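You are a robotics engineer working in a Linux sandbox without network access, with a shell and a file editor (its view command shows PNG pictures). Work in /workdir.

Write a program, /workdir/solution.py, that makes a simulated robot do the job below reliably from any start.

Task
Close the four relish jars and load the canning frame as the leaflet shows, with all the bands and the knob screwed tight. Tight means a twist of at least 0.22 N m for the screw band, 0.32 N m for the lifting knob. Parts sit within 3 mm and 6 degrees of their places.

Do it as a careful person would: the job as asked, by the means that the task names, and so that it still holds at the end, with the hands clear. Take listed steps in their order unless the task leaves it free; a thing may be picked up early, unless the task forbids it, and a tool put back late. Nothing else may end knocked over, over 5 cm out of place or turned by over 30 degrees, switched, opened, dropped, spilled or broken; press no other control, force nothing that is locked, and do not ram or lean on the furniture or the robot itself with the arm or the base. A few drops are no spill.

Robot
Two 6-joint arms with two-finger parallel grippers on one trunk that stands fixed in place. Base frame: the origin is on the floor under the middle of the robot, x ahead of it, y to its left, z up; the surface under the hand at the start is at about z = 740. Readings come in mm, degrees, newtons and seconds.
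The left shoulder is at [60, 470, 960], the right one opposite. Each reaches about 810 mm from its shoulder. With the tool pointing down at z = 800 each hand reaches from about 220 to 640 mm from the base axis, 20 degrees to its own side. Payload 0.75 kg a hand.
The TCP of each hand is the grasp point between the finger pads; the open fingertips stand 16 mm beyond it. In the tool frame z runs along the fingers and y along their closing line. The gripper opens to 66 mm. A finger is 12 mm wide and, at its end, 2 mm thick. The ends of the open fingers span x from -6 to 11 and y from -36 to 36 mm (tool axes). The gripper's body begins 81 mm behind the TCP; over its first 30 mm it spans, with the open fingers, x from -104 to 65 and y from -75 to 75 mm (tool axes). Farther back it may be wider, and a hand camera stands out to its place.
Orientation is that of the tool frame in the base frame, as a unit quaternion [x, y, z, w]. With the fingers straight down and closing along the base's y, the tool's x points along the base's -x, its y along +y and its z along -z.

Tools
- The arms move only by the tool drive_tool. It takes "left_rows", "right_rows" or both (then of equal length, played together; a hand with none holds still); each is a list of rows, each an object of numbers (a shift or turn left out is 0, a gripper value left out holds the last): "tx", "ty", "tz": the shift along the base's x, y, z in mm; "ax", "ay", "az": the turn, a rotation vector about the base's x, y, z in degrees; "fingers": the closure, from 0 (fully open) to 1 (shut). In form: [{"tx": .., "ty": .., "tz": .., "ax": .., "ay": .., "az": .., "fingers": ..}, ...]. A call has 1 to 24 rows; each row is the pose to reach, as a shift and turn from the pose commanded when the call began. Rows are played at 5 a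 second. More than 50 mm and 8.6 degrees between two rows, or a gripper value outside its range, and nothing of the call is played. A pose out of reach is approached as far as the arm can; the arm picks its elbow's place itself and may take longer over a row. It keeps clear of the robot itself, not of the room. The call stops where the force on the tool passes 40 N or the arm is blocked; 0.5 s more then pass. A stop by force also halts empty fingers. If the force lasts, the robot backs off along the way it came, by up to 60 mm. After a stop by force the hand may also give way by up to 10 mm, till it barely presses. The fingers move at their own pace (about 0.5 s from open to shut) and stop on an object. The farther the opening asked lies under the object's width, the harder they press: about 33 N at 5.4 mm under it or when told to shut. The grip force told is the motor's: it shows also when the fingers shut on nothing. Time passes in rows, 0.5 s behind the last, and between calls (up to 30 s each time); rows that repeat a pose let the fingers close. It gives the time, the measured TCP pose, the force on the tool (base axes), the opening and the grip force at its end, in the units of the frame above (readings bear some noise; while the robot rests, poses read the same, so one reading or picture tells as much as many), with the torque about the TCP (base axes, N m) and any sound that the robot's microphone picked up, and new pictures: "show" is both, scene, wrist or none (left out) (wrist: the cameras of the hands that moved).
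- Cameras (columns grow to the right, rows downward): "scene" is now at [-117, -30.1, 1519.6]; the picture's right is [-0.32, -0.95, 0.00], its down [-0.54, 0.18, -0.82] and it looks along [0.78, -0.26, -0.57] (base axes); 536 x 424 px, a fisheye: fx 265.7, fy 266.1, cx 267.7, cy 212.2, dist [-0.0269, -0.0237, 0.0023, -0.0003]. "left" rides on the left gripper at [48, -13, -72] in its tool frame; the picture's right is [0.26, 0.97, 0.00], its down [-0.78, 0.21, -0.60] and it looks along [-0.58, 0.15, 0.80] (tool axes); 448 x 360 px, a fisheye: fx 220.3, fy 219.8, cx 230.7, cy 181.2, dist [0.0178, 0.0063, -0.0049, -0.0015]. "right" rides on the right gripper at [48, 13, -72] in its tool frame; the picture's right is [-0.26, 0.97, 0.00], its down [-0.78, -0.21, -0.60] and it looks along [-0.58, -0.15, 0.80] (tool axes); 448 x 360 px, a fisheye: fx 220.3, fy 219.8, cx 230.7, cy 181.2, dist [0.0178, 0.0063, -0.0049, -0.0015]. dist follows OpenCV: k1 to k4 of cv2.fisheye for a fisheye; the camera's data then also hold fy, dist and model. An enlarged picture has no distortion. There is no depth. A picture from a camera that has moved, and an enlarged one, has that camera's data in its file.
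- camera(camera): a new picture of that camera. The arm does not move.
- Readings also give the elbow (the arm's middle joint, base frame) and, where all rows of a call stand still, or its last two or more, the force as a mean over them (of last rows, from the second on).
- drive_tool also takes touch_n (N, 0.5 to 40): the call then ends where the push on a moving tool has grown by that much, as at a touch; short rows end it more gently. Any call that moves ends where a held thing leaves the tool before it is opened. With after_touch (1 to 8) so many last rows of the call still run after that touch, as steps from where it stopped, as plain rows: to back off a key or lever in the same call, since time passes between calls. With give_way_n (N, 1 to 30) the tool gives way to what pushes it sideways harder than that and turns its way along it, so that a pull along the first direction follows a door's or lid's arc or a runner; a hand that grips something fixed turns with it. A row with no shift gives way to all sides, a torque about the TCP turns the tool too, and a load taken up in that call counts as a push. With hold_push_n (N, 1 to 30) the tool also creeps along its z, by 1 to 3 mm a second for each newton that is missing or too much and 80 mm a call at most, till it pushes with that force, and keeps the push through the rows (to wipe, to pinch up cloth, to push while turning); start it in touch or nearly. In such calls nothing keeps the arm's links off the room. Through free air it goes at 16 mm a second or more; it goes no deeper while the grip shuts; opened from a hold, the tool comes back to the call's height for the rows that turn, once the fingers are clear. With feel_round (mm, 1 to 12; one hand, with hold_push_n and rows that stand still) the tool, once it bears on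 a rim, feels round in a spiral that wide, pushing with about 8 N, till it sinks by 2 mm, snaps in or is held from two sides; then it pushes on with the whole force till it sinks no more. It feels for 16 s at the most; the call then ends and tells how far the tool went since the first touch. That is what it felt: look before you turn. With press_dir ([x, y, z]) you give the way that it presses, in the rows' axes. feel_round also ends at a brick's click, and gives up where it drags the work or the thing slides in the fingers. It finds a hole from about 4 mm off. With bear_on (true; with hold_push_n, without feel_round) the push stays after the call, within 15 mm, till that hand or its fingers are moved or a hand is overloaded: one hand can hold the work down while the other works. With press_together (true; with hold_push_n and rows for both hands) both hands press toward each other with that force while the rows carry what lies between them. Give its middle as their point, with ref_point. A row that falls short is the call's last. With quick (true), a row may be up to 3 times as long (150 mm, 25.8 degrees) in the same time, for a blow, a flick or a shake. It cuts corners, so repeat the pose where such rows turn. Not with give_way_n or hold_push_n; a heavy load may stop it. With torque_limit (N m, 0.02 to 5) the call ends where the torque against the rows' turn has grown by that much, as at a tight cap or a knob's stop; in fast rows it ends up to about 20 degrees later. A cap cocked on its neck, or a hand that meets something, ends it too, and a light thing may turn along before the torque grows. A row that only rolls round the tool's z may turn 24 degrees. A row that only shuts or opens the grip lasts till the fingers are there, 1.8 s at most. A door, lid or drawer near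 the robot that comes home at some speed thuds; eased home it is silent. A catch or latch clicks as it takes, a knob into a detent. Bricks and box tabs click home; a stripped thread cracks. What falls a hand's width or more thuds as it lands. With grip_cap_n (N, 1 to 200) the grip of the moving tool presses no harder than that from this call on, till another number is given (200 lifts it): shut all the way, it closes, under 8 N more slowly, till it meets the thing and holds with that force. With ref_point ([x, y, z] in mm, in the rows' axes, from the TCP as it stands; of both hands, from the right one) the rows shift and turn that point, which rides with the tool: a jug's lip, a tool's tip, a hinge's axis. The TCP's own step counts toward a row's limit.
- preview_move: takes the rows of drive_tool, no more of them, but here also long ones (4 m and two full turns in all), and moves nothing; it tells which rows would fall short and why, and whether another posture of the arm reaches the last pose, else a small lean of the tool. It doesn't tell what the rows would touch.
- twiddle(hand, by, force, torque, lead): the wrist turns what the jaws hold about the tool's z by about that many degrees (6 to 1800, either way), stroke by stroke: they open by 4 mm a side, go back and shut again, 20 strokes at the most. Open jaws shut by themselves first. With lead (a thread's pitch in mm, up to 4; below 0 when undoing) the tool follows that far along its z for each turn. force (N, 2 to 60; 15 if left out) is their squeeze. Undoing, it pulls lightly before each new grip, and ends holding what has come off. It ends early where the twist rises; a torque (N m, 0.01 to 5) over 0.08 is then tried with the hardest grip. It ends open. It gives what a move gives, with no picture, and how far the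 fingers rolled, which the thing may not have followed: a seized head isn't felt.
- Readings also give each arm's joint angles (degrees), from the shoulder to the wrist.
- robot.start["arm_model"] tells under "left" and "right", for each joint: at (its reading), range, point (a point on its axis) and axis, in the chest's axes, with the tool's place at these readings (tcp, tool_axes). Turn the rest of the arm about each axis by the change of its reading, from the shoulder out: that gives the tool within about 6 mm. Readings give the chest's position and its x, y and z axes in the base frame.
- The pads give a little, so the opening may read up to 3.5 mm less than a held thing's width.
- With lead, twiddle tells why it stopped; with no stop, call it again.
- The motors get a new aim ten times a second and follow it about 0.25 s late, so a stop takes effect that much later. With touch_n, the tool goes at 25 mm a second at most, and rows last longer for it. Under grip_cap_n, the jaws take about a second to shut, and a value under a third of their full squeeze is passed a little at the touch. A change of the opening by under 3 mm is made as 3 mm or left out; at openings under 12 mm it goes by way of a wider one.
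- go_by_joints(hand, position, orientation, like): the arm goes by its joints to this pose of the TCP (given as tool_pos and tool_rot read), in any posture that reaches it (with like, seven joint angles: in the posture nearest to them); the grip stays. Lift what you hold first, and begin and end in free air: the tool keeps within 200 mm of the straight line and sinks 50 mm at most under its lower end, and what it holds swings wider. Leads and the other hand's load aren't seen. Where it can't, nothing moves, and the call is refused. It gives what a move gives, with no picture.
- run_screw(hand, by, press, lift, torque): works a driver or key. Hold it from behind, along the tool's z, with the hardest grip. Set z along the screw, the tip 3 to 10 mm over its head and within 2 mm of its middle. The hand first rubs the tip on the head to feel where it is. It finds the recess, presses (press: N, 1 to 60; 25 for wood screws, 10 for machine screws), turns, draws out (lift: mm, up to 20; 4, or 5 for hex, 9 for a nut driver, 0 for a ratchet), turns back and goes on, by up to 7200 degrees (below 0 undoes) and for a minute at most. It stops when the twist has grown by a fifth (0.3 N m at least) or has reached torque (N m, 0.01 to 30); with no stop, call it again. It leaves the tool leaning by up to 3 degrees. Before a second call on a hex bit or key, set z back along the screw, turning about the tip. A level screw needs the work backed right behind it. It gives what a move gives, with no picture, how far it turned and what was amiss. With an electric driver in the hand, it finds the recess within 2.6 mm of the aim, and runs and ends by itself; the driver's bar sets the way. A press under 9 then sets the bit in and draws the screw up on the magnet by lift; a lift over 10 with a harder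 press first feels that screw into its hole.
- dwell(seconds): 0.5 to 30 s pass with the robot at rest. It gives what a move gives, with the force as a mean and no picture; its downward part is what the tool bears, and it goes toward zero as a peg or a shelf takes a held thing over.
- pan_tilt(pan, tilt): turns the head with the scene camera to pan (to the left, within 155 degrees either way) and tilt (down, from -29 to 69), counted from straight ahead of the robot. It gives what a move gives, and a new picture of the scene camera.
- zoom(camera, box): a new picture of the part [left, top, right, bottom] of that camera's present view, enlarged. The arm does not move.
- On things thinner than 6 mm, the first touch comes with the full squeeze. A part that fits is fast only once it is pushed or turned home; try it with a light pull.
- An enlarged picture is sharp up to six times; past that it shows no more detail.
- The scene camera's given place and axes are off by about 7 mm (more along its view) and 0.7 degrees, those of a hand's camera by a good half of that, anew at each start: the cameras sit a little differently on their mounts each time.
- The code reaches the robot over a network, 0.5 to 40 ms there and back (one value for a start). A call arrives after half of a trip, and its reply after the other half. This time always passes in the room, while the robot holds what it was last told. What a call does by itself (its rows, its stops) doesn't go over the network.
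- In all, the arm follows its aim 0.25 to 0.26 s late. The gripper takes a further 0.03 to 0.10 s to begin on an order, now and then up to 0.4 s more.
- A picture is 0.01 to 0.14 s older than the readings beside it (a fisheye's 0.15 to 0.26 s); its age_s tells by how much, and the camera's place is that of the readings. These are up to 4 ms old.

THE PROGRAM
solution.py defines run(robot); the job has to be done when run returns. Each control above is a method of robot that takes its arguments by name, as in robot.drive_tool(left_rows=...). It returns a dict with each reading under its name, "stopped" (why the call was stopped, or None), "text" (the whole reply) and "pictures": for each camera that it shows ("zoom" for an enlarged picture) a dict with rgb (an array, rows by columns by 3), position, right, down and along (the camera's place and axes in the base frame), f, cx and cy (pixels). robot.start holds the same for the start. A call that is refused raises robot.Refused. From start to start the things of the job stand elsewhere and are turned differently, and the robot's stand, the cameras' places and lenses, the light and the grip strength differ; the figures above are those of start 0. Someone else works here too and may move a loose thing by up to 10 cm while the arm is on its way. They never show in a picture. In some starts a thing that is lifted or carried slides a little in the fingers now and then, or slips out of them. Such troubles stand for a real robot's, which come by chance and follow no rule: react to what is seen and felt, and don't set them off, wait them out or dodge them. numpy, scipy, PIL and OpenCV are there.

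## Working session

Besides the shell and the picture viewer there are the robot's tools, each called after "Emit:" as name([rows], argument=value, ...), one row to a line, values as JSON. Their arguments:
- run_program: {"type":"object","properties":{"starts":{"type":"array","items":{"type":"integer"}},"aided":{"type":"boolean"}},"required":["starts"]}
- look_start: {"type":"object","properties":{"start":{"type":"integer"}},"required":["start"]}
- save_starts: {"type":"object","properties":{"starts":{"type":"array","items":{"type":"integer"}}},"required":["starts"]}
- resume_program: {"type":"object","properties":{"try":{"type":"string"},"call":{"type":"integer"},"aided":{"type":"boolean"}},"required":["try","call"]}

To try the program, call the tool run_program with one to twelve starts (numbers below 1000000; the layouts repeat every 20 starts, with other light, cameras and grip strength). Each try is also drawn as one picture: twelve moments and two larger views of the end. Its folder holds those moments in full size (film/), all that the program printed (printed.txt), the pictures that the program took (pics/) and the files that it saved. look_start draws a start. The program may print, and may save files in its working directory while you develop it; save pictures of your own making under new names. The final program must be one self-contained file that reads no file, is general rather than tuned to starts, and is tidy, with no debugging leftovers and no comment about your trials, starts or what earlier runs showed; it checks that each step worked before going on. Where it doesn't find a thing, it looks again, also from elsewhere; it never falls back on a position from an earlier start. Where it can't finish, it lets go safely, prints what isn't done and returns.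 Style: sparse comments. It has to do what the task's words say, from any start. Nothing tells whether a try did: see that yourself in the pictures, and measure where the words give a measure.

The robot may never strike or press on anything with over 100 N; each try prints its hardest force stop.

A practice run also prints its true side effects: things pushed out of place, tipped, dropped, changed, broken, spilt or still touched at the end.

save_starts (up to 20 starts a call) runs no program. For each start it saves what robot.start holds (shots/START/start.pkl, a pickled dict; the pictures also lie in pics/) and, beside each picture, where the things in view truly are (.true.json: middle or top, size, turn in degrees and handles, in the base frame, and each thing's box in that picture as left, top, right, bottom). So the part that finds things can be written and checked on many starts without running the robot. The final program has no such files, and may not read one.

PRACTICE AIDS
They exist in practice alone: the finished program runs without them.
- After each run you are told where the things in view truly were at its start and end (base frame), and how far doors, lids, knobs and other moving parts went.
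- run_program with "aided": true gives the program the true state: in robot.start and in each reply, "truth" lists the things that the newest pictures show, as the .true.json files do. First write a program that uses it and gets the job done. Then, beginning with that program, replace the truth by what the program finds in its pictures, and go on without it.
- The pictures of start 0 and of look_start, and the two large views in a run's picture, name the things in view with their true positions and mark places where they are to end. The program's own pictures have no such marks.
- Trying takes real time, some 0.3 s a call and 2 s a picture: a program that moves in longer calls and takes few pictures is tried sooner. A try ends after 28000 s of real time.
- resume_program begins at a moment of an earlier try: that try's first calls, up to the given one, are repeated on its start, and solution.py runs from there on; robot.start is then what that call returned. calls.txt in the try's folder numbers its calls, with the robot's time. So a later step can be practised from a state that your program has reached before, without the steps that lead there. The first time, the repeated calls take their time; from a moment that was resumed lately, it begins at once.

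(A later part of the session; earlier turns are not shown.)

```bash
cd /workdir && cat src/g_job.py
```

```text
# ---------------------------------------------------------------- the steps of the leaflet

ORDER = ("plate", "jar", "ring", "lid", "band", "cross", "knob")
LEVELS = {"plate": 6, "jar": 6, "ring": 78, "lid": 76, "band": 71.5, "cross": 90.5, "knob": 108.5}
HOLES = PITCH * np.array([(1, 1), (1, -1), (-1, 1), (-1, -1)])
LOOKOUTS = [((-28, 0, 0), 0), ((-10, 40, 0), 20), ((-10, -40, 0), 20), ((0, 0, 0), 0), ((30, 0, 0), 20)]
STROKE = 160


def across(off):
    """The facings at which the fingers close about along this direction."""
    return [bearing(off) + turn + slant for turn in (90, -90) for slant in (0, 12, -12)]


class Job(Handler):
    def seat(self, kind, on, aside=(0, 0)):
        """Where the underside of a part belongs."""
        return apply(on.pose, (*aside, 0)) * (1, 1, 0) + (TABLE + LEVELS[kind]) * UP

    def bare_jar(self, kind):
        return next(jar for jar in self.of("jar") if all(p.on is not jar for p in self.of(kind)))

    def candidates(self, kind, near=None):
        """The loose parts of a kind, the nearest to the frame or to this point first."""
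        if not self.loose(kind):
            self.search_by_hand(kind)
        if not self.loose(kind):
            raise Trouble(f"a {kind} is missing")
        near = self.one("base").at if near is None else near
        return sorted(self.loose(kind), key=lambda p: norm(p.at - near))

    def place_of(self, part):
        if part.kind == "jar":
            nearest = lambda on: min((self.seat("jar", on, hole) for hole in HOLES), key=lambda p: norm(p - part.at))
            return (nearest(part.on) + nearest(part.on.on)) / 2
        return self.seat(part.kind, part.on)

    def attach(self, part, on, above=0.0):
        part.on, part.level = on, TABLE + LEVELS[part.kind] + above
        part.pose = upright(part.pose, part.level)

    def detach(self, part):
        """Counts a part as loose again, so that it is taken and placed anew."""
        part.on, part.level = None, part.at[2]
        raise Trouble(f"the {part.kind} does not sit as it should")

    def sight_from(self, poses, sight):
        """Looks from one pose after another, till what is sought shows."""
        trouble = Trouble("there is no place to look from")
        for T in poses:
            self.travel(self.left, T)
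            try:
                return sight()
            except Trouble as unseen:
                trouble = unseen
        raise trouble

    def draw_near(self, T, sight):
        """Carries a jar up to the frame, and looks at both before lifting it over the edge."""
        arm, base = self.left, self.one("base")
        way = self.way_to(arm, T, arm.points())
        while way and np.abs((inv(base.pose) @ way[-1] @ arm.grip)[:2, 3]).max() < 122:
            way.pop()
        if len(way) > 2:
            arm.follow(way)
            self.check_grip(arm)
            with suppress(Trouble):
                sight(14, 5)

    def bring(self, seat, entry, sight, yaw=None, R=None):
        """Holds the part just over its seat, having seen both from aside and from there."""
        arm = self.left
        free = R is None
        if free:
            poses = placings(arm.grip, seat() + 5 * UP, yaw and yaw())
            _, k = self.best(arm, poses, hand_points(HOLDS[arm.held.kind].opening), slack=.5,
                             carry=Carry(arm.held, arm.grip, arm.pose))
            if k is None:
                raise Trouble(f"the {arm.held.kind} can't be placed as it is held")
            R = poses[k][:3, :3]

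        def pose(height):
            turn = yaw_of(frame(R=R) @ arm.grip)
            turn += wrap(yaw() - turn, 90) if yaw else 0
            if free:
                return standing(*seat() + height * UP, turn) @ inv(arm.grip)
            return frame(seat() + height * UP - R @ arm.grip[:3, 3], R)

        lookouts = [(R @ aside * (1, 1, 0), max(entry + 28, CRUISE - 15 - seat()[2]) + rise) for aside, rise in LOOKOUTS]
        if arm.held.kind == "jar":
            lookouts.insert(0, (np.zeros(3), entry + 22))
            self.draw_near(pose(entry + 22), sight)
        spots = (arm.drawn_in(frame(aside) @ pose(height)) for aside, height in lookouts)
        spots = (T for T in spots if self.passable(arm, [T], arm.points(), 8))
        self.sight_from(islice(spots, 3), lambda: (self.check_grip(arm), sight(14, 5)))
        over = pose(max(entry + 20, (arm.pose @ arm.grip)[2, 3] - seat()[2]))
        arm.follow(arm.path(arm.pose, over, 15) + arm.path(over, pose(entry + 13), 12))
        with suppress(Trouble):
            sight(0, 1)
        arm.move(pose(entry + 9), 5)
        return apply(pose(0), arm.tip)

    def insert(self, point, entry, spacing, bite=4.0):
        """Lowers the held part till it is in by so much; where it meets a rim, it tries the nearest spot that is left."""
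        arm, tried, drift = self.left, [], np.zeros(3)
        spots = sorted(square_grid(4 * spacing, spacing / 4), key=norm)
        for _ in range(20):
            spot = next(s for s in spots if all(norm(s - other) > .8 * spacing for other in tried))
            arm.settle(point + spot + (entry + (13 if tried else 6)) * UP, .35 * spacing, 4.5, 5)
            arm.lower(point + spot - drift + (entry - bite - 1) * UP, 2.5, 2.5)
            note("peck", arm.held.kind, spot[:2], arm.at - point, arm.force)
            tried.append((arm.at - point) * (1, 1, 0))
            if arm.at[2] < point[2] + entry - bite:
                return point + tried[-1]
            drift = np.clip(drift + .4 * (tried[-1] - spot), -2, 2)
            arm.move(up(arm.pose, 15), 6)
        raise Trouble(f"the {arm.held.kind} does not go in")

    def push_home(self, point, within=3.5):
        arm = self.left
        for attempt in range(6):
            arm.lower(point - 5 * UP, 3, 3)
            note("home", arm.held.kind, arm.at - point, arm.force)
            if arm.at[2] < point[2] + within:
                return arm.bear(1)
            arm.bear(7)
            arm.wiggle(3 + attempt)
        raise Trouble(f"the {arm.held.kind} does not go down")

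    def leave(self, on, height, above=0.0):
        arm, part = self.left, self.left.held
        self.release(arm)
        self.attach(part, on, above)
        arm.move(up(arm.pose, height), 10)

    def hover(self, point, opening, facings=FACINGS, x=3.0):
        """The easiest upright pose with the fingertips round a point."""
        poses = [frame(point - pointing(f) @ (x, 0, 16), pointing(f)) for f in facings]
        _, k = self.best(self.left, poses, hand_points(opening)[hand_points(opening)[:, 2] < 0])
        if k is None:
            raise Trouble("the frame is out of the left hand's reach")
        return poses[k]

    def compare(self, part, root, spread, radius=None):
        """Measures a part against what bears it, in one picture; tells whether it was seen."""
        arm, before = self.left, [p.pose for p in self.parts]
        point = part.at + .6 * part.shape.height * UP
        view = arm.hide_fingers(arm.picture(point, radius or 1.5 * part.shape.radius + 10), arm.gap)
        in_place = standing(*self.place_of(part), yaw_of(part.pose)) @ inv(part.pose)
        best = .4, before
        for motion in in_place, frame(seek([view], self.stack(part), self.parts, 7)):
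            self.shift(part, motion)
            share = self.measure([view], root, 2.5, freed=(part, spread))
            if share > best[0]:
                best = share, [p.pose for p in self.parts]
            self.restore(before)
        self.restore(best[1])
        return best[1] is not before

    def misfit(self, part, radius=None):
        """How far a part is off its place, and its axis; one that is not there is given up for lost."""
        for attempt in range(2):
            root = part.on if part.on.kind == "jar" else self.one("base")
            if self.compare(part, root, (3, 3, 3, 7, 7, 5), radius):
                off = part.at - self.place_of(part)
                note("sits", part.kind, off, part.pose[:2, 2] * 57.3)
                return off, part.pose[:3, 2]
            self.view_from_above(part, 60 + 60 * attempt)
            self.look_at_frame(self.left, 16)
        self.parts.remove(part)
        raise Trouble(f"the {part.kind} is not on the {part.on.kind}")

    def askew(self, part):
        return wrap(yaw_of(part.pose) - yaw_of(part.on.pose) - 45 * (part.kind == "cross"), 90)

    def confirm(self, part, aside, rise, tilt, radius=None):
        off, _ = self.misfit(part, radius)
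        if norm(off[:2]) > aside or off[2] > rise or tilt_of(part.pose) > tilt:
            self.detach(part)
        part.pose = upright(part.pose, part.level)

    def sight_frame(self, half, aside):
        self.look_at_frame(self.left, half, aside)

    def sight_jar(self, jar):
        return lambda half, aside: self.look(self.left, jar, half, aside, jar.at + 78 * UP, 48)

    def sight_post(self, half, aside):
        base = self.one("base")
        self.look(self.left, base, half, aside, base.at + 95 * UP, 75)

    def place_plate(self):
        arm, base, plate = self.left, self.one("base"), self.candidates("plate")[0]
        if norm((plate.at - base.at)[:2]) > 150:
            self.drag(25)
        seat, yaw = lambda: self.seat("plate", base), lambda: yaw_of(base.pose)
        self.fetch([plate], seat(), yaw(), 50, 90)
        for _ in range(3):
            point = self.insert(self.bring(seat, 90, self.sight_frame, yaw), 86, 2.2, 10)
            self.push_home(point, 16)
            if arm.at[2] < point[2] + 6:
                return self.leave(base, 90)
        raise Trouble("the plate's legs stand on the rim")

    def check_plate(self, plate):
        self.confirm(plate, 3.5, 7, 5)
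        note("plate yaw", self.askew(plate))
        if abs(self.askew(plate)) > 6:
            self.detach(plate)
        plate.on.pose = standing(*plate.on.at, yaw_of(plate.on.pose) + self.askew(plate))

    def place_jar(self):
        arm, plate = self.left, self.one("plate")
        self.drag(40)
        holes = [h for h in HOLES if all(norm(jar.at - self.seat("jar", plate, h)) > 20 for jar in self.of("jar"))]
        # Near holes first; of the last two the far one, so that no jar has to be lifted over another.
        hole = (max if len(holes) == 2 else min)(holes, key=lambda h: norm(self.seat("jar", plate, h) - arm.shoulder))
        jars = self.candidates("jar", np.array([self.top[0, 0] + 150, plate.at[1] + 100, TABLE]))
        seat = lambda: self.seat("jar", plate, hole)
        self.fetch(jars, seat(), None, 0 if norm((seat() - arm.shoulder)[:2]) < 570 else 35)
        point = self.bring(seat, 24, self.sight_frame)
        self.push_home(self.insert(point, 24, 2.0, 7))
        self.leave(plate, 60)

    def check_jar(self, jar):
        self.confirm(jar, 5, 6, 6, 75)

    def place_ring(self):
        """Hooks the ring's far side over the jar's lip and lets the near side down."""
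        while self.drag(12):
            pass
        arm, jar = self.left, self.bare_jar("ring")
        seat = lambda: self.seat("ring", jar)
        self.fetch(self.candidates("ring"), seat() + 10 * UP)
        side = np.sign(arm.grip[1, 3])
        level = frame(arm.grip[:3, 3], pointing(0))
        poses = [T @ frame(R=rot((10 * side, 0, 0))) for T in placings(level, seat() + 15 * UP)]
        _, k = self.best(arm, poses, hand_points(14))
        if k is None:
            raise Trouble("the frame is out of the left hand's reach")
        R = poses[k][:3, :3]
        far = side * unit(R[:, 1] * (1, 1, 0))
        point = self.bring(lambda: seat() + 2 * far + 3.3 * UP, 6, self.sight_jar(jar), R=R)
        arm.settle(point + 12 * UP, .4, 4)
        arm.lower(point, 2, 2.5)
        note("ring down", arm.at - point, arm.force)
        arm.nudge(arm.steps_for(0, point - 3.5 * far - arm.at), 2)
        ring = arm.held
        self.release(arm, 14)
        self.attach(ring, jar)
        ring.pose = frame(seat())
        arm.move(up(arm.pose, 25), 8)

    def view_from_above(self, part, height=30):
        T = self.hover(part.at + (part.shape.height + height) * UP, 60)
        self.move_near(frame(-20 * T[:3, 0]) @ T, 66)

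    def move_near(self, T, opening):
        """Goes to a pose over the frame; directly if that is close by and clear."""
        arm = self.left
        path = arm.path(arm.pose, T, 12)
        if not arm.parked and norm(T[:3, 3] - arm.pose[:3, 3]) < 70 and arm.passes(path) and all(
                clearance(apply(X, hand_points(w)), self.parts, 4) > 3 for X in path for w in (round(arm.gap), opening)):
            arm.follow(path, fingers=1 - opening / 66)
        else:
            self.travel(arm, T, opening)

    def touch(self, point, opening, facings=FACINGS, x=3.0, stay=False):
        """Sets the fingertips down on something at about this point; tells how much higher that is."""
        arm = self.left
        self.move_near(up(self.hover(point, opening, facings, x), 16), opening)
        point = point - x * arm.pose[:3, 0]
        arm.settle(point + 14 * UP, .5, 4)
        arm.lower(point - 5 * UP, 2, 2.2)
        note("touch", arm.at - point, arm.force)
        height = arm.at[2] - point[2]
        if not stay:
            arm.move(up(arm.pose, 20), 8)
        return height

    def pinch(self, point, off, wide, narrow):
        """Closes the fingers evenly round a point, along the line on which something lies off it."""
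        arm = self.left
        self.move_near(up(self.hover(point, wide, across(off)), 22), wide)
        point = point - 3 * arm.pose[:3, 0]
        arm.settle(point + 18 * UP, .4, 4)
        if arm.lower(point, 2.5, 2.2) or arm.at[2] < point[2] + 2:
            arm.settle(point, .4, 4, 3)
            arm.set_fingers(narrow, 4)
            note("pinch", arm.at - point, arm.gap)
            arm.set_fingers(wide)
        arm.move(up(arm.pose, 24), 8)

    def check_ring(self, ring):
        jar = ring.on
        for _ in range(6):
            self.view_from_above(ring)
            off, axis = self.misfit(ring)
            if norm(off[:2]) < 1.0 and off[2] < 1.3 and norm(axis[:2]) < .04:
                return self.attach(ring, jar)
            if norm(off[:2]) > 9:
                break
            if norm(off[:2]) > 1.0:
                self.pinch(jar.at + 69 * UP, off, 60, 44)
            else:
                self.touch(jar.at + 76 * UP, 42, across(axis))
        self.detach(ring)

    def place_lid(self):
        arm, jar = self.left, self.bare_jar("lid")
        seat = lambda: self.seat("lid", jar)
        self.fetch(self.candidates("lid"), seat() + 4 * UP, None, 25)
        point = self.bring(seat, 6, self.sight_jar(jar))
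        arm.settle(point + 10 * UP, .35, 2.5)
        arm.lower(point, 2.5, 2.5)
        note("lid down", arm.at - point, arm.force)
        arm.bear(1)
        self.leave(jar, 20)

    def check_lid(self, lid):
        jar = lid.on
        for _ in range(4):
            self.view_from_above(lid)
            off, _ = self.misfit(lid)
            if norm(off[:2]) > 7:
                break
            if norm(off[:2]) > 2:
                self.pinch(self.place_of(lid) + 8 * UP, off, 62, 45)
            elif self.touch(self.place_of(lid) + 12 * UP, 24) < 1.8:
                return self.attach(lid, jar)
        self.detach(lid)

    def grip_to_turn(self, part):
        """Takes a band or the knob where it sits, with the wrist wound back."""
        arm, hold = self.left, HOLDS[part.kind]
        T = Grasp(bearing(part.at - arm.shoulder), 0, -STROKE).pose(part)
        self.move_near(up(T, 26), hold.opening - 3)
        (self.sight_jar(part.on) if part.kind == "band" else self.sight_post)(4, 2)
        point = apply(Grasp(0).pose(part), arm.tip) * (1, 1, 0) + (part.level + hold.height + hold.depth - 16) * UP
        arm.settle(point + 22 * UP, .5, 5)
        arm.lower(point, 3, 3)
        arm.set_fingers(0, 4)
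        note("regrip", part.kind, arm.at - point, arm.gap, part.at[2] - part.level)
        if not hold.fits(arm.gap):
            raise Trouble(f"the fingers missed the {part.kind}")

    def turn(self, part, press, limit, steps):
        """Turns what the fingers hold as far as the wrist goes, or till the twist passes a limit."""
        arm = self.left
        arm.bear(press)
        top = arm.at[2]
        for _ in range(steps):
            arm.load(press * UP, .6, 2 * STROKE / steps)
            note("turn", part.kind, arm.at - part.at, arm.force, arm.twist)
            if arm.twist > limit:
                break
        part.level = max(part.level - max(0.0, top - arm.at[2]), TABLE + LEVELS[part.kind])

    def let_go(self, part):
        arm = self.left
        arm.bear(0)
        arm.set_fingers(HOLDS[part.kind].opening - 3)
        part.pose = upright(part.pose, part.level)
        arm.move(up(arm.pose, 24), 8)

    def place_band(self):
        arm, jar = self.left, self.bare_jar("band")
        seat = lambda: self.seat("band", jar)
        self.fetch(self.candidates("band"), seat() + 6 * UP, None, 25)
        point = self.insert(self.bring(seat, 16.5, self.sight_jar(jar)), 16.5, 1.4)
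        for radius in 3, 4, 5:
            arm.lower(point, 2.5, 2.5)
            note("band down", arm.at - point, arm.force)
            if arm.at[2] < point[2] + 6.5:
                break
            arm.bear(7)
            arm.wiggle(radius)
        arm.bear(1)
        self.leave(jar, 24, np.clip(arm.at[2] - point[2], 5, 12))

    def twist_band(self, band, side):
        """Turns the band by the fingertips on its top, pressing the jar down and against its hole so that it holds."""
        arm, twists = self.left, [0.0] * 3
        try:
            for k in range(20):
                x, y = arm.pose[:3, :2].T
                arm.load(31.5 * UP + (k > 1) * (7 * side * y + x * np.clip(arm.force @ x, -5, 5)), .6, 3.5 * (k > 3), .5)
                lever = (band.at - arm.at) / 1e3
                twists.append(arm.twist - max(0, np.cross(lever, arm.force)[2]))
                note("twist", lever * 1e3, arm.force, twists[-1])
                if np.mean(twists[-3:]) > .32 or norm(lever[:2]) > .008:
                    break
        except Trouble:
            arm.relax()
        arm.bear(1)
        arm.move(up(arm.pose, 20), 8)
        return max(np.convolve(twists, np.ones(3) / 3))

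    def centre_jar(self, band):
        jar = band.on
        for _ in range(3):
            self.view_from_above(band)
            self.compare(jar, jar.on.on, (3, 3, .02, .02, .02, .1), 85)
            off = jar.at - self.place_of(jar)
            note("centre", off, judge())
            if norm(off[:2]) < 1.2:
                return
            self.pinch(band.at - off * (1, 1, 0) + 7 * UP, off, 64, 48)
            self.shift(jar, frame(-off * (1, 1, 0)))

    def check_band(self, band):
        arm, jar, best = self.left, band.on, 0.0
        for attempt in range(8):
            for _ in range(0 if best > .15 else 2 if band.level > TABLE + LEVELS["band"] + 3 else 1):
                self.grip_to_turn(band)
                self.turn(band, 12, .2, 4)
                self.let_go(band)
            self.view_from_above(band)
            self.sight_jar(jar)(4, 2)
            height = self.touch(self.place_of(band) + 19 * UP, 45, [bearing(band.at - arm.shoulder) + 20], 1.5, True)
            self.attach(band, jar, max(0.0, height))
            if height > 2.5:
                arm.move(up(arm.pose, 20), 8)
                continue
            best = max(best, self.twist_band(band, (-1) ** attempt))
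            note("tight", best)
            if best > max(.26, .3 - .01 * attempt):
                self.attach(band, jar)
                return self.centre_jar(band)
        raise Trouble("a band does not get tight")

    def place_cross(self):
        base = self.one("base")
        seat, yaw = lambda: self.seat("cross", base), lambda: yaw_of(base.pose) + 45
        self.fetch(self.candidates("cross"), seat(), yaw(), 10)
        point = self.bring(seat, 27.5, self.sight_post, yaw)
        self.push_home(self.insert(point, 27.5, 2.8, 8))
        self.leave(base, 50)

    def check_cross(self, cross):
        self.confirm(cross, 3, 4, 5)
        note("cross yaw", self.askew(cross))
        if abs(self.askew(cross)) > 3.5:
            self.detach(cross)

    def place_knob(self):
        """Starts the knob on its thread, and lets go only once it holds against a light pull."""
        arm, base = self.left, self.one("base")
        seat = lambda: self.seat("knob", base)
        knob = self.fetch(self.candidates("knob"), seat() + 10 * UP)
        for peck in [np.zeros(3)] + [heading(a) for a in range(0, 360, 60)]:
            point = self.bring(seat, 9.5, self.sight_post, R=pointing(bearing(base.at - arm.shoulder), 0, -STROKE))
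            arm.settle(point + 1.3 * peck + 14 * UP, .3, 2.5)
            note("checkpoint", "knob")
            arm.lower(point + 1.3 * peck, 2, 2.5)
            note("knob down", arm.at - point, arm.force)
            self.turn(knob, 6, .4, 4)
            if arm.held_down():
                arm.bear(0)
                self.leave(base, 24, 4)
                knob.pose = frame(seat() + 4 * UP)
                return
        raise Trouble("the knob does not take the thread")

    def check_knob(self, knob):
        arm = self.left
        for _ in range(12):
            self.grip_to_turn(knob)
            self.turn(knob, 12, .4, 8)
            twist = arm.twist
            if twist > .4:
                arm.load(12 * UP, .6, 8)
                twist = arm.twist
            note("tight", twist, knob.level - TABLE)
            self.let_go(knob)
            if twist > .4:
                return
        raise Trouble("the knob does not get tight")

    def recover(self):
        """Frees the hands, and looks at the table afresh."""
        for arm in self.arms:
            if not arm.parked:
                arm.relax()
                if arm.held and arm.gap > 1.5:
                    self.set_down(arm)
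                elif arm.squeeze > 5:
                    arm.held = None
                    arm.set_fingers(min(66, arm.gap + 12))
                arm.held = None
        self.survey()

    def begin(self):
        for arm in self.arms:
            self.park(arm)
        self.head.face_table(50)
        tiles = self.survey(("jar", "band", "knob", "ring", "lid"))
        self.calibrate(tiles)
        self.take_stock(tiles)
        self.calibrate(tiles + self.look_round(self.right) + self.look_round(self.left))
        self.survey()
        for arm in self.arms:
            self.feel_table(arm)

    def advance(self, kind):
        part = next((p for p in self.of(kind) if p.on and not p.done), None)
        if part is None:
            getattr(self, f"place_{kind}")()
        else:
            getattr(self, f"check_{kind}")(part)
            part.done = True
            note("checkpoint", kind + str(sum(p.done for p in self.of(kind))))

    def work(self):
        for kind in ORDER:
            setbacks, upset = 0, False
            while sum(p.done for p in self.of(kind)) < self.COUNTS[kind]:
                try:
                    if upset:
                        self.recover()
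                    upset = False
                    self.advance(kind)
                except Trouble as trouble:
                    note("trouble", trouble)
                    setbacks, upset = setbacks + 1, True
                    if setbacks > 12:
                        raise
        self.survey()
```

```bash
cd /workdir && cat src/f_handle.py
```

```text
# ---------------------------------------------------------------- taking, carrying and setting down

class Hold(NamedTuple):
    height: float
    depth: float
    opening: float
    gap: float

    def fits(self, gap):
        return abs(gap - self.gap) < min(2.6, .47 * self.gap)


# Where the pads meet a part, how far along the fingers that is, and the opening before and after.
HOLDS = {"base": Hold(102, 10, 34, 7), "plate": Hold(39, 11, 40, 19), "jar": Hold(49, 11, 66, 55),
         "ring": Hold(2, 14.5, 22, 3), "lid": Hold(10, 13, 58, 45.5), "band": Hold(12, 10, 65, 52),
         "cross": Hold(13.5, 10, 42, 23), "knob": Hold(16, 11, 50, 35)}
FACINGS = np.arange(-180, 180, 15)
LEANS = (0, 10, 15, 20, 25, 30, 35, 40, 45, 50)
CRUISE = TABLE + 148
PACE = 13.0
JAWS = lattice((-2.5, -5, 16), (9, 5, 20), 4)


class Grasp(NamedTuple):
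    facing: float
    lean: float = 0.0
    roll: float = 0.0
    side: float = 0.0

    def pose(self, part):
        """Rings are taken by their wall, on this side; parts that get screwed, on the wrist's axis."""
        hold, R = HOLDS[part.kind], pointing(self.facing, self.lean, self.roll)
        point, x = apply(part.pose, (0, 0, hold.height)), 3.0
        if part.kind == "ring":
            point = point + 21.6 * self.side * unit(np.cross(part.pose[:3, 2], R[:, 0] * (1, 1, 0)))
            x -= np.clip(18 * R[2, 0], -5, 5)
        elif part.kind in ("band", "knob") and not self.lean:
            x = 0.0
        return frame(point - R @ (x, 0, hold.depth), R)


def grasps(part, lean):
    """The ways to take a part at a lean, in sets that hold it alike."""
    sets = [[Grasp(facing, lean, roll, side) for facing in FACINGS]
            for roll in ((0, 180) if lean else (0,)) for side in ((1, -1) if part.kind == "ring" else (0,))]
    return [[g] for alike in sets for g in alike] if part.kind in ("plate", "cross") else sets


class Carry(NamedTuple):
    """A part, how it lies in the hand, and the tool's pose from which it is carried."""
    part: Part
    grip: np.ndarray
    origin: np.ndarray

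    @property
    def points(self):
        return np.vstack([hand_points(HOLDS[self.part.kind].opening), apply(self.grip, self.part.bulk.points)])


def placings(grip, point, yaw=None):
    """The tool's poses with the held part standing at a point."""
    return [standing(*point, turn) @ inv(grip) for turn in (FACINGS if yaw is None else yaw + np.arange(0, 360, 90))]


class Handler(Bench):
    def room(self, T, points, enough=10.0, load=None):
        """How clear of everything but the load these points on the tool stay on their way down to a pose."""
        P, others = apply(T, points), [p for p in self.parts if p is not load]
        if P[:, 2].min() < TABLE - 2:
            return min(0.0, P[:, 2].min() - TABLE + 3)
        return min(clearance(P + height * UP, others, enough) for height in (0, 12, 35))

    def aloft(self, arm, T, points):
        """The pose over this one at which the points pass over everything on the table."""
        return arm.drawn_in(up(T, max(0, CRUISE - apply(T, points)[:, 2].min())))

    def route(self, arm, origin, T, points, load=None):
        """A way across the table from over one pose to over another; a jar stays level on it."""
        start, end = self.aloft(arm, origin, points), self.aloft(arm, T, points)
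        middle = (start[:3, 3] + end[:3, 3]) / 2
        routes = [[], [up(start, 70), up(end, 70)]]
        routes += [[frame(middle + (-back, 0, rise), X[:3, :3])] for back in (0, 70) for rise in (0, 70)
                   for X in (start, end)]
        for stops in routes + [[self.ready(arm)]] * (load is None or load.kind != "jar"):
            stops = [start, *stops, end]
            way = [X for a, b in zip(stops, stops[1:]) for X in arm.path(a, b, 25 if load else 40)]
            if self.passable(arm, way, points):
                return way
        return None

    def best(self, arm, poses, points, extra=0.0, slack=0.0, carry=None):
        """The cost and the index of the pose that is easiest to reach and has room."""
        costs = np.array([arm.strain(T, slack) for T in poses]) + extra
        if carry:
            costs += [norm(offset(T, carry.origin)[3:]) / 500 for T in poses]
        best = np.inf, None
        for k in np.argsort(costs):
            T = poses[k]
            if costs[k] >= best[0]:
                break
            if self.passable(arm, [arm.drawn_in(up(T, 60)), self.aloft(arm, T, points)], points, 8):
                room = self.room(T, points, load=carry.part if carry else arm.held)
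                cost = costs[k] + 10 / room - 1 if room > 1.5 else np.inf
                if carry and cost < best[0]:
                    way = self.route(arm, carry.origin, T, carry.points, carry.part)
                    cost += roundabout(np.array([X[:3, 3] for X in way])) / 60 if way else np.inf
                if cost < best[0]:
                    best = cost, k
        return best

    def free_spots(self, part, steepest=0, farthest=np.inf):
        """Places for a part, each with what it costs the left hand to get on from there, the cheapest first."""
        low, high = self.top
        spots = lattice((*low + 60, TABLE), (*high - 60, TABLE), 18)
        reach = np.linalg.norm((spots - self.left.shoulder)[:, :2], axis=1)
        lean = np.maximum(reach - 558, 0) / 4
        costs = np.linalg.norm(spots - part.at, axis=1) / 150 + (lean / 15) ** 2 + 4 * (lean > steepest)
        costs[(reach < 330) | (reach > farthest)] = np.inf
        disc = np.vstack([circle(r, z, n=r)[0] for r in (8, 20, 32, 44) for z in (5, 20)])
        others, found = [p for p in self.parts if p is not part], []
        for k in np.argsort(costs)[:np.isfinite(costs).sum()]:
            if all(norm(spots[k] - other) > 24 for _, other in found) and clearance(disc + spots[k], others, 3) > 2:
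                found.append((costs[k], spots[k]))
        return found

    def staging(self, arm, carry, spots, slack=0.0):
        """The cost and the tool's pose for setting a part down on one of the spots."""
        part, grip, _ = carry
        low, high = self.top
        on_top = lambda P: np.all((P[:, :2] > low + 10) & (P[:, :2] < high - 10))
        best, tips_below = (np.inf, None), max(0, -apply(inv(grip), carry.points)[:, 2].min())
        for price, spot in spots:
            if price < best[0] and norm((spot - arm.shoulder)[:2]) < 590 + 200 * norm(grip[2, :2]):
                poses = [T for T in placings(grip, spot + tips_below * UP) if on_top(apply(T @ grip, part.bulk.points))]
                cost, k = self.best(arm, poses, carry.points, slack=slack, carry=carry)
                if cost + price < best[0]:
                    best = cost + price, poses[k]
        return best

    def plan(self, part, arms, steepest, then):
        """The cheapest arm and grasp, where then(arm, carry) prices what is to follow."""
        points, best = hand_points(HOLDS[part.kind].opening), (np.inf, None, None)
        for lean in (lean for lean in LEANS if lean <= steepest):
            price = (lean / 15) ** 2
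            for arm in arms:
                for alike in grasps(part, lean) if price < best[0] else ():
                    poses = [g.pose(part) for g in alike]
                    on_rail = [part.kind == "ring" and clearance(apply(T, JAWS), self.of("rails"), 1) < .5 for T in poses]
                    cost, k = self.best(arm, poses, points, 3 * np.array(on_rail))
                    if cost + price < best[0]:
                        T = poses[k]
                        cost += price + then(arm, Carry(part, inv(T) @ upright(part.pose, part.at[2]), T))
                        if cost < best[0]:
                            best = cost, arm, alike[k]
        return best[1:]

    def track(self, arm, start, end):
        """A line between two spots on which the load has bare table under it as far as can be."""
        low, high = self.top
        spots = lattice((*low, TABLE), (*high, TABLE), 10)[:, :2]
        tree, reach = KDTree(spots), np.linalg.norm(spots - arm.shoulder[:2], axis=1)
        first, last = ends = tree.query([start, end])[1]
        costs = 1 + 30 * ((reach > max(570, *reach[ends])) | (reach < min(300, *reach[ends])))
        costs += 4 * np.any((spots < low + 55) | (spots > high - (135, 55)), 1)
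        for part in (p for p in self.parts if p is not arm.held):
            P = apply(part.pose, part.bulk.points)
            for things in P, P[P[:, 2] > TABLE + 45]:
                costs += 4 * (KDTree(things[:, :2]).query(spots)[0] < min(arm.held.bulk.radius, 90) + 16)
        a, b = tree.query_pairs(24, output_type="ndarray").T
        links = csr_matrix((np.linalg.norm(spots[a] - spots[b], axis=1) * (costs[a] + costs[b]), (a, b)), (tree.n,) * 2)
        onward, stops = dijkstra(links, False, last, True)[1], [first]
        while stops[-1] != last:
            stops.append(onward[stops[-1]])
        return np.vstack([start, spots[stops[2:-2]], end])

    def detour(self, arm, T):
        """The way to a pose with the load led along its track."""
        under = lambda X: (X @ arm.grip)[:2, 3]
        track = self.track(arm, under(arm.pose), under(T))
        way = arm.path(arm.pose, T, PACE * (norm(offset(T, arm.pose)[:3]) + 1) / (mileage(track)[-1] + 1))
        return [frame((*spot - under(X), 0)) @ X for X, spot in zip(way, resampled(track, len(way)))]

    def skim(self, arm, way, T, points):
        """Brings a way down as far as the things under it allow, so that a load that slips does not fall far."""
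        others, low = [p for p in self.parts if p is not arm.held], []
        room = lambda X: clearance(apply(up(X, -8), points), others, 12)
        for over in (arm.pose, *way):
            heights = np.arange(TABLE + 26, CRUISE + 6, 6) - apply(over, points)[:, 2].min()
            poses = [arm.drawn_in(up(over, height)) for height in heights]
            enough = min(room(poses[-1]), clearance(apply(up(poses[0], 12), points), self.of("rails"), 12)) - 1
            low.append(next((X for X in poses if arm.passes([X]) and room(X) > enough), poses[-1]))
        spots = np.array([X[:3, 3] for X in (arm.pose, *low, T)])
        slope = lambda X: np.max(spots[:, 2] - 1.5 * np.linalg.norm((spots - X[:3, 3])[:, :2], axis=1)) - X[2, 3]
        stops = [arm.pose] + [arm.drawn_in(up(X, slope(X))) for X in low] + [T]
        return [X for a, b in zip(stops, stops[1:]) if norm(offset(b, a)) > 1 or b is T for X in line(a, b, 1.3 * PACE, 8)]

    def way_to(self, arm, T, points):
        """Up, across and down to a pose; with a load, low over the table."""
        self.use(arm)
        if arm.held:
            way = self.skim(arm, self.detour(arm, T), T, points)
            if self.passable(arm, way, points):
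                return way
        way = self.route(arm, arm.pose, T, points, arm.held)
        if not way:
            raise Trouble(f"the {arm.side} arm has no way there")
        if arm.held and self.passable(arm, skimmed := self.skim(arm, way, T, points), points):
            return skimmed
        rise = self.aloft(arm, arm.pose, points)[2, 3] - arm.pose[2, 3]
        return arm.path(arm.pose, up(arm.pose, rise), 18) * int(rise > 2) + way + arm.path(way[-1], T, 22)

    def travel(self, arm, T, opening=None):
        way = self.way_to(arm, T, arm.points(max(arm.gap, opening or 0)))
        arm.follow(way, fingers=None if opening is None else 1 - opening / 66)

    def retire(self, arm):
        if not arm.parked:
            self.travel(arm, self.ready(arm))

    def park(self, arm):
        if self.parts and not arm.parked and norm(arm.pose[:3, 3] - self.ready(arm)[:3, 3]) > 30:
            self.retire(arm)
        super().park(arm)

    def peer(self, point, radius):
        """Pictures of what lies round a point, taken from above on three sides of it."""
        arm, views = min(self.arms, key=lambda a: norm((point - a.shoulder)[:2]) - 60 * a.sign), []
        for turn in 100, 0, -100:
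            facing = bearing(point - arm.shoulder) + turn
            for back in 0, 60, 120:
                spot = point * (1, 1, 0) + 50 * heading(facing + 180) - back * heading(facing - turn)
                T = arm.drawn_in(frame(spot + (TABLE + 185) * UP, pointing(facing)))
                if self.passable(arm, [T], hand_points(66), 15):
                    self.travel(arm, T, 66)
                    views.append(arm.hide_fingers(arm.picture(point, radius), 66))
                    break
        return views

    def feel_table(self, arm):
        """Touches the table on a free spot, to learn how far the fingertips reach beyond the camera."""
        low, high = self.top
        spots = lattice((*low + 30, TABLE), (*high - 30, TABLE), 15)
        spots = spots[np.argsort(np.abs(np.linalg.norm((spots - arm.shoulder)[:, :2], axis=1) - 460))]
        for spot in spots[:400]:
            T = frame(spot + 16 * UP, pointing(bearing(spot - arm.shoulder)))
            if self.room(up(T, 2), hand_points(20), 25) > 18 and self.best(arm, [up(T, 2)], hand_points(20))[1] == 0:
                self.travel(arm, up(T, 18), 20)
                if not arm.lower(spot - 7 * UP, 2, 2.2) and arm.at[2] < TABLE + 6:
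                    note("table", arm.side, arm.at - spot, arm.force)
                    arm.errors[[8, 11]] -= arm.at[2] - TABLE
                    arm.pose = arm.true_pose(arm.q, arm.errors)
                return

    def close_on(self, arm, part, grasp, sight):
        """Brings the fingers round a part, guided by two looks, and shuts them."""
        hold = HOLDS[part.kind]
        self.travel(arm, up(grasp.pose(part), 62), hold.opening)
        sight(16)
        arm.move(up(grasp.pose(part), 22), 12)
        sight(0)
        if self.room(grasp.pose(part), hand_points(hold.opening)) < -1.5:
            raise Trouble(f"there is no room for the fingers at the {part.kind}")
        point = apply(grasp.pose(part), arm.tip)
        arm.settle(point + 22 * UP, 1.0, 6)
        arm.lower(point, 3, 3)
        note("at grasp", part.kind, grasp, arm.at - point, arm.force)
        if arm.at[2] > point[2] + 3:
            raise Trouble(f"the fingers met something above the {part.kind}")
        grip = inv(arm.pose) @ part.pose
        arm.set_fingers(0, 4)
        if not hold.fits(arm.gap):
            arm.set_fingers(hold.opening)
            raise Trouble(f"the fingers missed the {part.kind}")
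        grip[1, 3] -= apply(grip, (0, 0, hold.height))[1] - 21.6 * np.sign(grip[1, 3]) * (part.kind == "ring")
        return grip

    def take(self, arm, part, grasp):
        """Lifts a part; tells whether it lies well in the fingers."""
        grip = self.close_on(arm, part, grasp, lambda half: self.look(arm, part, half, 3 + half / 4))
        arm.move(up(arm.pose, 28), 8)
        arm.held, arm.grip, part.on, part.level = part, grip, None, TABLE
        return self.check_grip(arm) < 4.5 and tilt_of(part.pose) < 5

    def release(self, arm, opening=None):
        part = arm.held
        part.pose = arm.pose @ arm.grip
        arm.set_fingers(opening or HOLDS[part.kind].opening)
        arm.held = None

    def set_down(self, arm, spots=()):
        """Stands the held part on one of these spots, or on any that is free."""
        part, grip = arm.held, arm.grip
        part.pose = arm.pose @ grip
        if part.kind == "ring":
            grip = inv(arm.pose) @ upright(part.pose, apply(part.pose, BULKS["ring"].points)[:, 2].min())
        _, T = self.staging(arm, Carry(part, grip, arm.pose), [*spots, *self.free_spots(part)], .5)
        if T is None:
            raise Trouble(f"there is no free spot for the {part.kind}")
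        self.travel(arm, up(T, 30))
        point = apply(T, arm.tip)
        arm.lower(point - 7 * UP, 3, 2.5)
        note("set down", part.kind, arm.at - point, arm.force)
        arm.bear(1)
        self.release(arm)
        part.pose = upright(part.pose, TABLE)
        arm.move(up(arm.pose, 30), 10)

    def fetch(self, parts, seat, yaw=None, steepest=0, entry=0):
        """Gets one of the parts into the left hand so that it can be placed; if need be by way of free spots."""

        def placing(arm, carry):
            poses = placings(carry.grip, seat, yaw)
            too_high = [np.inf if arm.strain(up(T, entry), .2) == np.inf else 0 for T in poses]
            return self.best(arm, poses, hand_points(HOLDS[carry.part.kind].opening), too_high, carry=carry)[0]

        for _ in range(6):
            for part in parts:
                arm, grasp = self.plan(part, [self.left], steepest, placing)
                direct, spots = arm is not None, []
                if not direct:
                    nearer = np.clip(norm((part.at - self.left.shoulder)[:2]) - 30, 558, 700)
                    spots = self.free_spots(part, steepest, nearer)
                    arm, grasp = self.plan(part, self.arms, 50, lambda arm, carry: self.staging(arm, carry, spots)[0])
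                if arm:
                    break
            else:
                raise Trouble(f"the {part.kind} is out of reach")
            note("fetch", part.kind, part.at, arm.side, direct, grasp)
            if self.take(arm, part, grasp) and direct:
                return part
            self.set_down(arm, spots)
            parts = [part]
        raise Trouble(f"the {part.kind} could not be taken level")

    def drag_plan(self, gain):
        """Arm, grasp and the shifts by which the frame gets nearer to where the left hand works best."""
        base = self.one("base")
        others = [p for p in self.parts if p not in self.stack(base)]
        outline = apply(base.pose, np.vstack([P for z in (4, 12) for P, _ in square(86, z)]))
        sweep = circle(192, TABLE + 175)[0]
        low, high = self.top
        rings = [] if self.loose("jar") else self.loose("ring")

        def cost(spot):
            reach = norm((spot - self.left.shoulder)[:2])
            cramped = max(0, -clearance(sweep + spot * (1, 1, 0), self.of("rails"), 1))
            crowded = sum(max(0, 150 - np.abs((p.at - spot) @ base.pose[:3, :2]).max()) for p in rings)
            return max(0, reach - 475) + 3 * max(0, 430 - reach) + cramped + crowded + .15 * max(0, 330 - spot[1])

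        def leg(a, b):
            return [a + (b - a) * t for t in np.linspace(1, 0, int(norm(b - a) / 12) + 2)]

        shifts = square_grid(270, 10)
        corners = outline[:, :2].min(0), outline[:, :2].max(0)
        shifts = shifts[np.all((corners[0] + shifts[:, :2] > low + 15) & (corners[1] + shifts[:, :2] < high - 15), 1)]
        costs = np.array([cost(base.at + s) + .05 * norm(s) for s in shifts])
        margin = min(9, clearance(outline, others, 10) - 1)
        points = hand_points(HOLDS["base"].opening)
        for k in np.argsort(costs):
            if costs[k] > cost(base.at) - gain:
                break
            if clearance(outline + shifts[k], others, 13) < 12:
                continue
            for via in np.array([(0, 0, 0), (30, 0, 0), (60, 0, 0), (60, 60, 0)]):
                way = leg(via, shifts[k]) + leg(0 * via, via)
                if all(clearance(outline + s, others, 13) > margin for s in way):
                    break
            else:
                continue
            for lean in LEANS + (55,):
                for arm in self.arms:
                    alike = [g for each in grasps(base, lean) for g in each]
                    poses = [g.pose(base) for g in alike]
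                    extra = [max(arm.strain(frame(s) @ T) for s in (shifts[k], (via + shifts[k]) / 2, via)) for T in poses]
                    _, n = self.best(arm, poses, points, extra)
                    if n is not None and all(clearance(apply(frame(s) @ poses[n], points), others, 6) > 5 for s in way):
                        return arm, alike[n], [via, shifts[k]][not via.any():]
        return None

    def look_at_frame(self, arm, half, aside=None):
        base = self.one("base")
        self.look(arm, base, half, aside or 3 + half / 4, base.at + 60 * UP, 130)

    def drag(self, gain=35):
        """Slides the frame by its post."""
        plan, base = self.drag_plan(gain), self.one("base")
        if plan is None:
            return False
        arm, grasp, shifts = plan
        note("drag", base.at, shifts[-1], arm.side, grasp, shifts)
        origin = base.at
        self.close_on(arm, base, grasp, lambda half: self.look_at_frame(arm, half))
        start, held = arm.at, frame((origin - base.at) * (1, 1, 0)) @ arm.pose
        try:
            for shift in shifts:
                arm.move(frame(shift) @ held, 5)
                note("dragged", arm.at - apply(frame(shift) @ held, arm.tip), arm.force)
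                arm.settle(apply(frame(shift) @ held, arm.tip), 4, 6, 4)
                note("dragged", arm.at - apply(frame(shift) @ held, arm.tip), arm.force)
        finally:
            self.shift(base, frame((arm.at - start) * (1, 1, 0)))
        arm.relax()
        arm.set_fingers(HOLDS["base"].opening)
        arm.move(up(arm.pose, 50), 15)
        self.look_at_frame(arm, 16)
        return True
```

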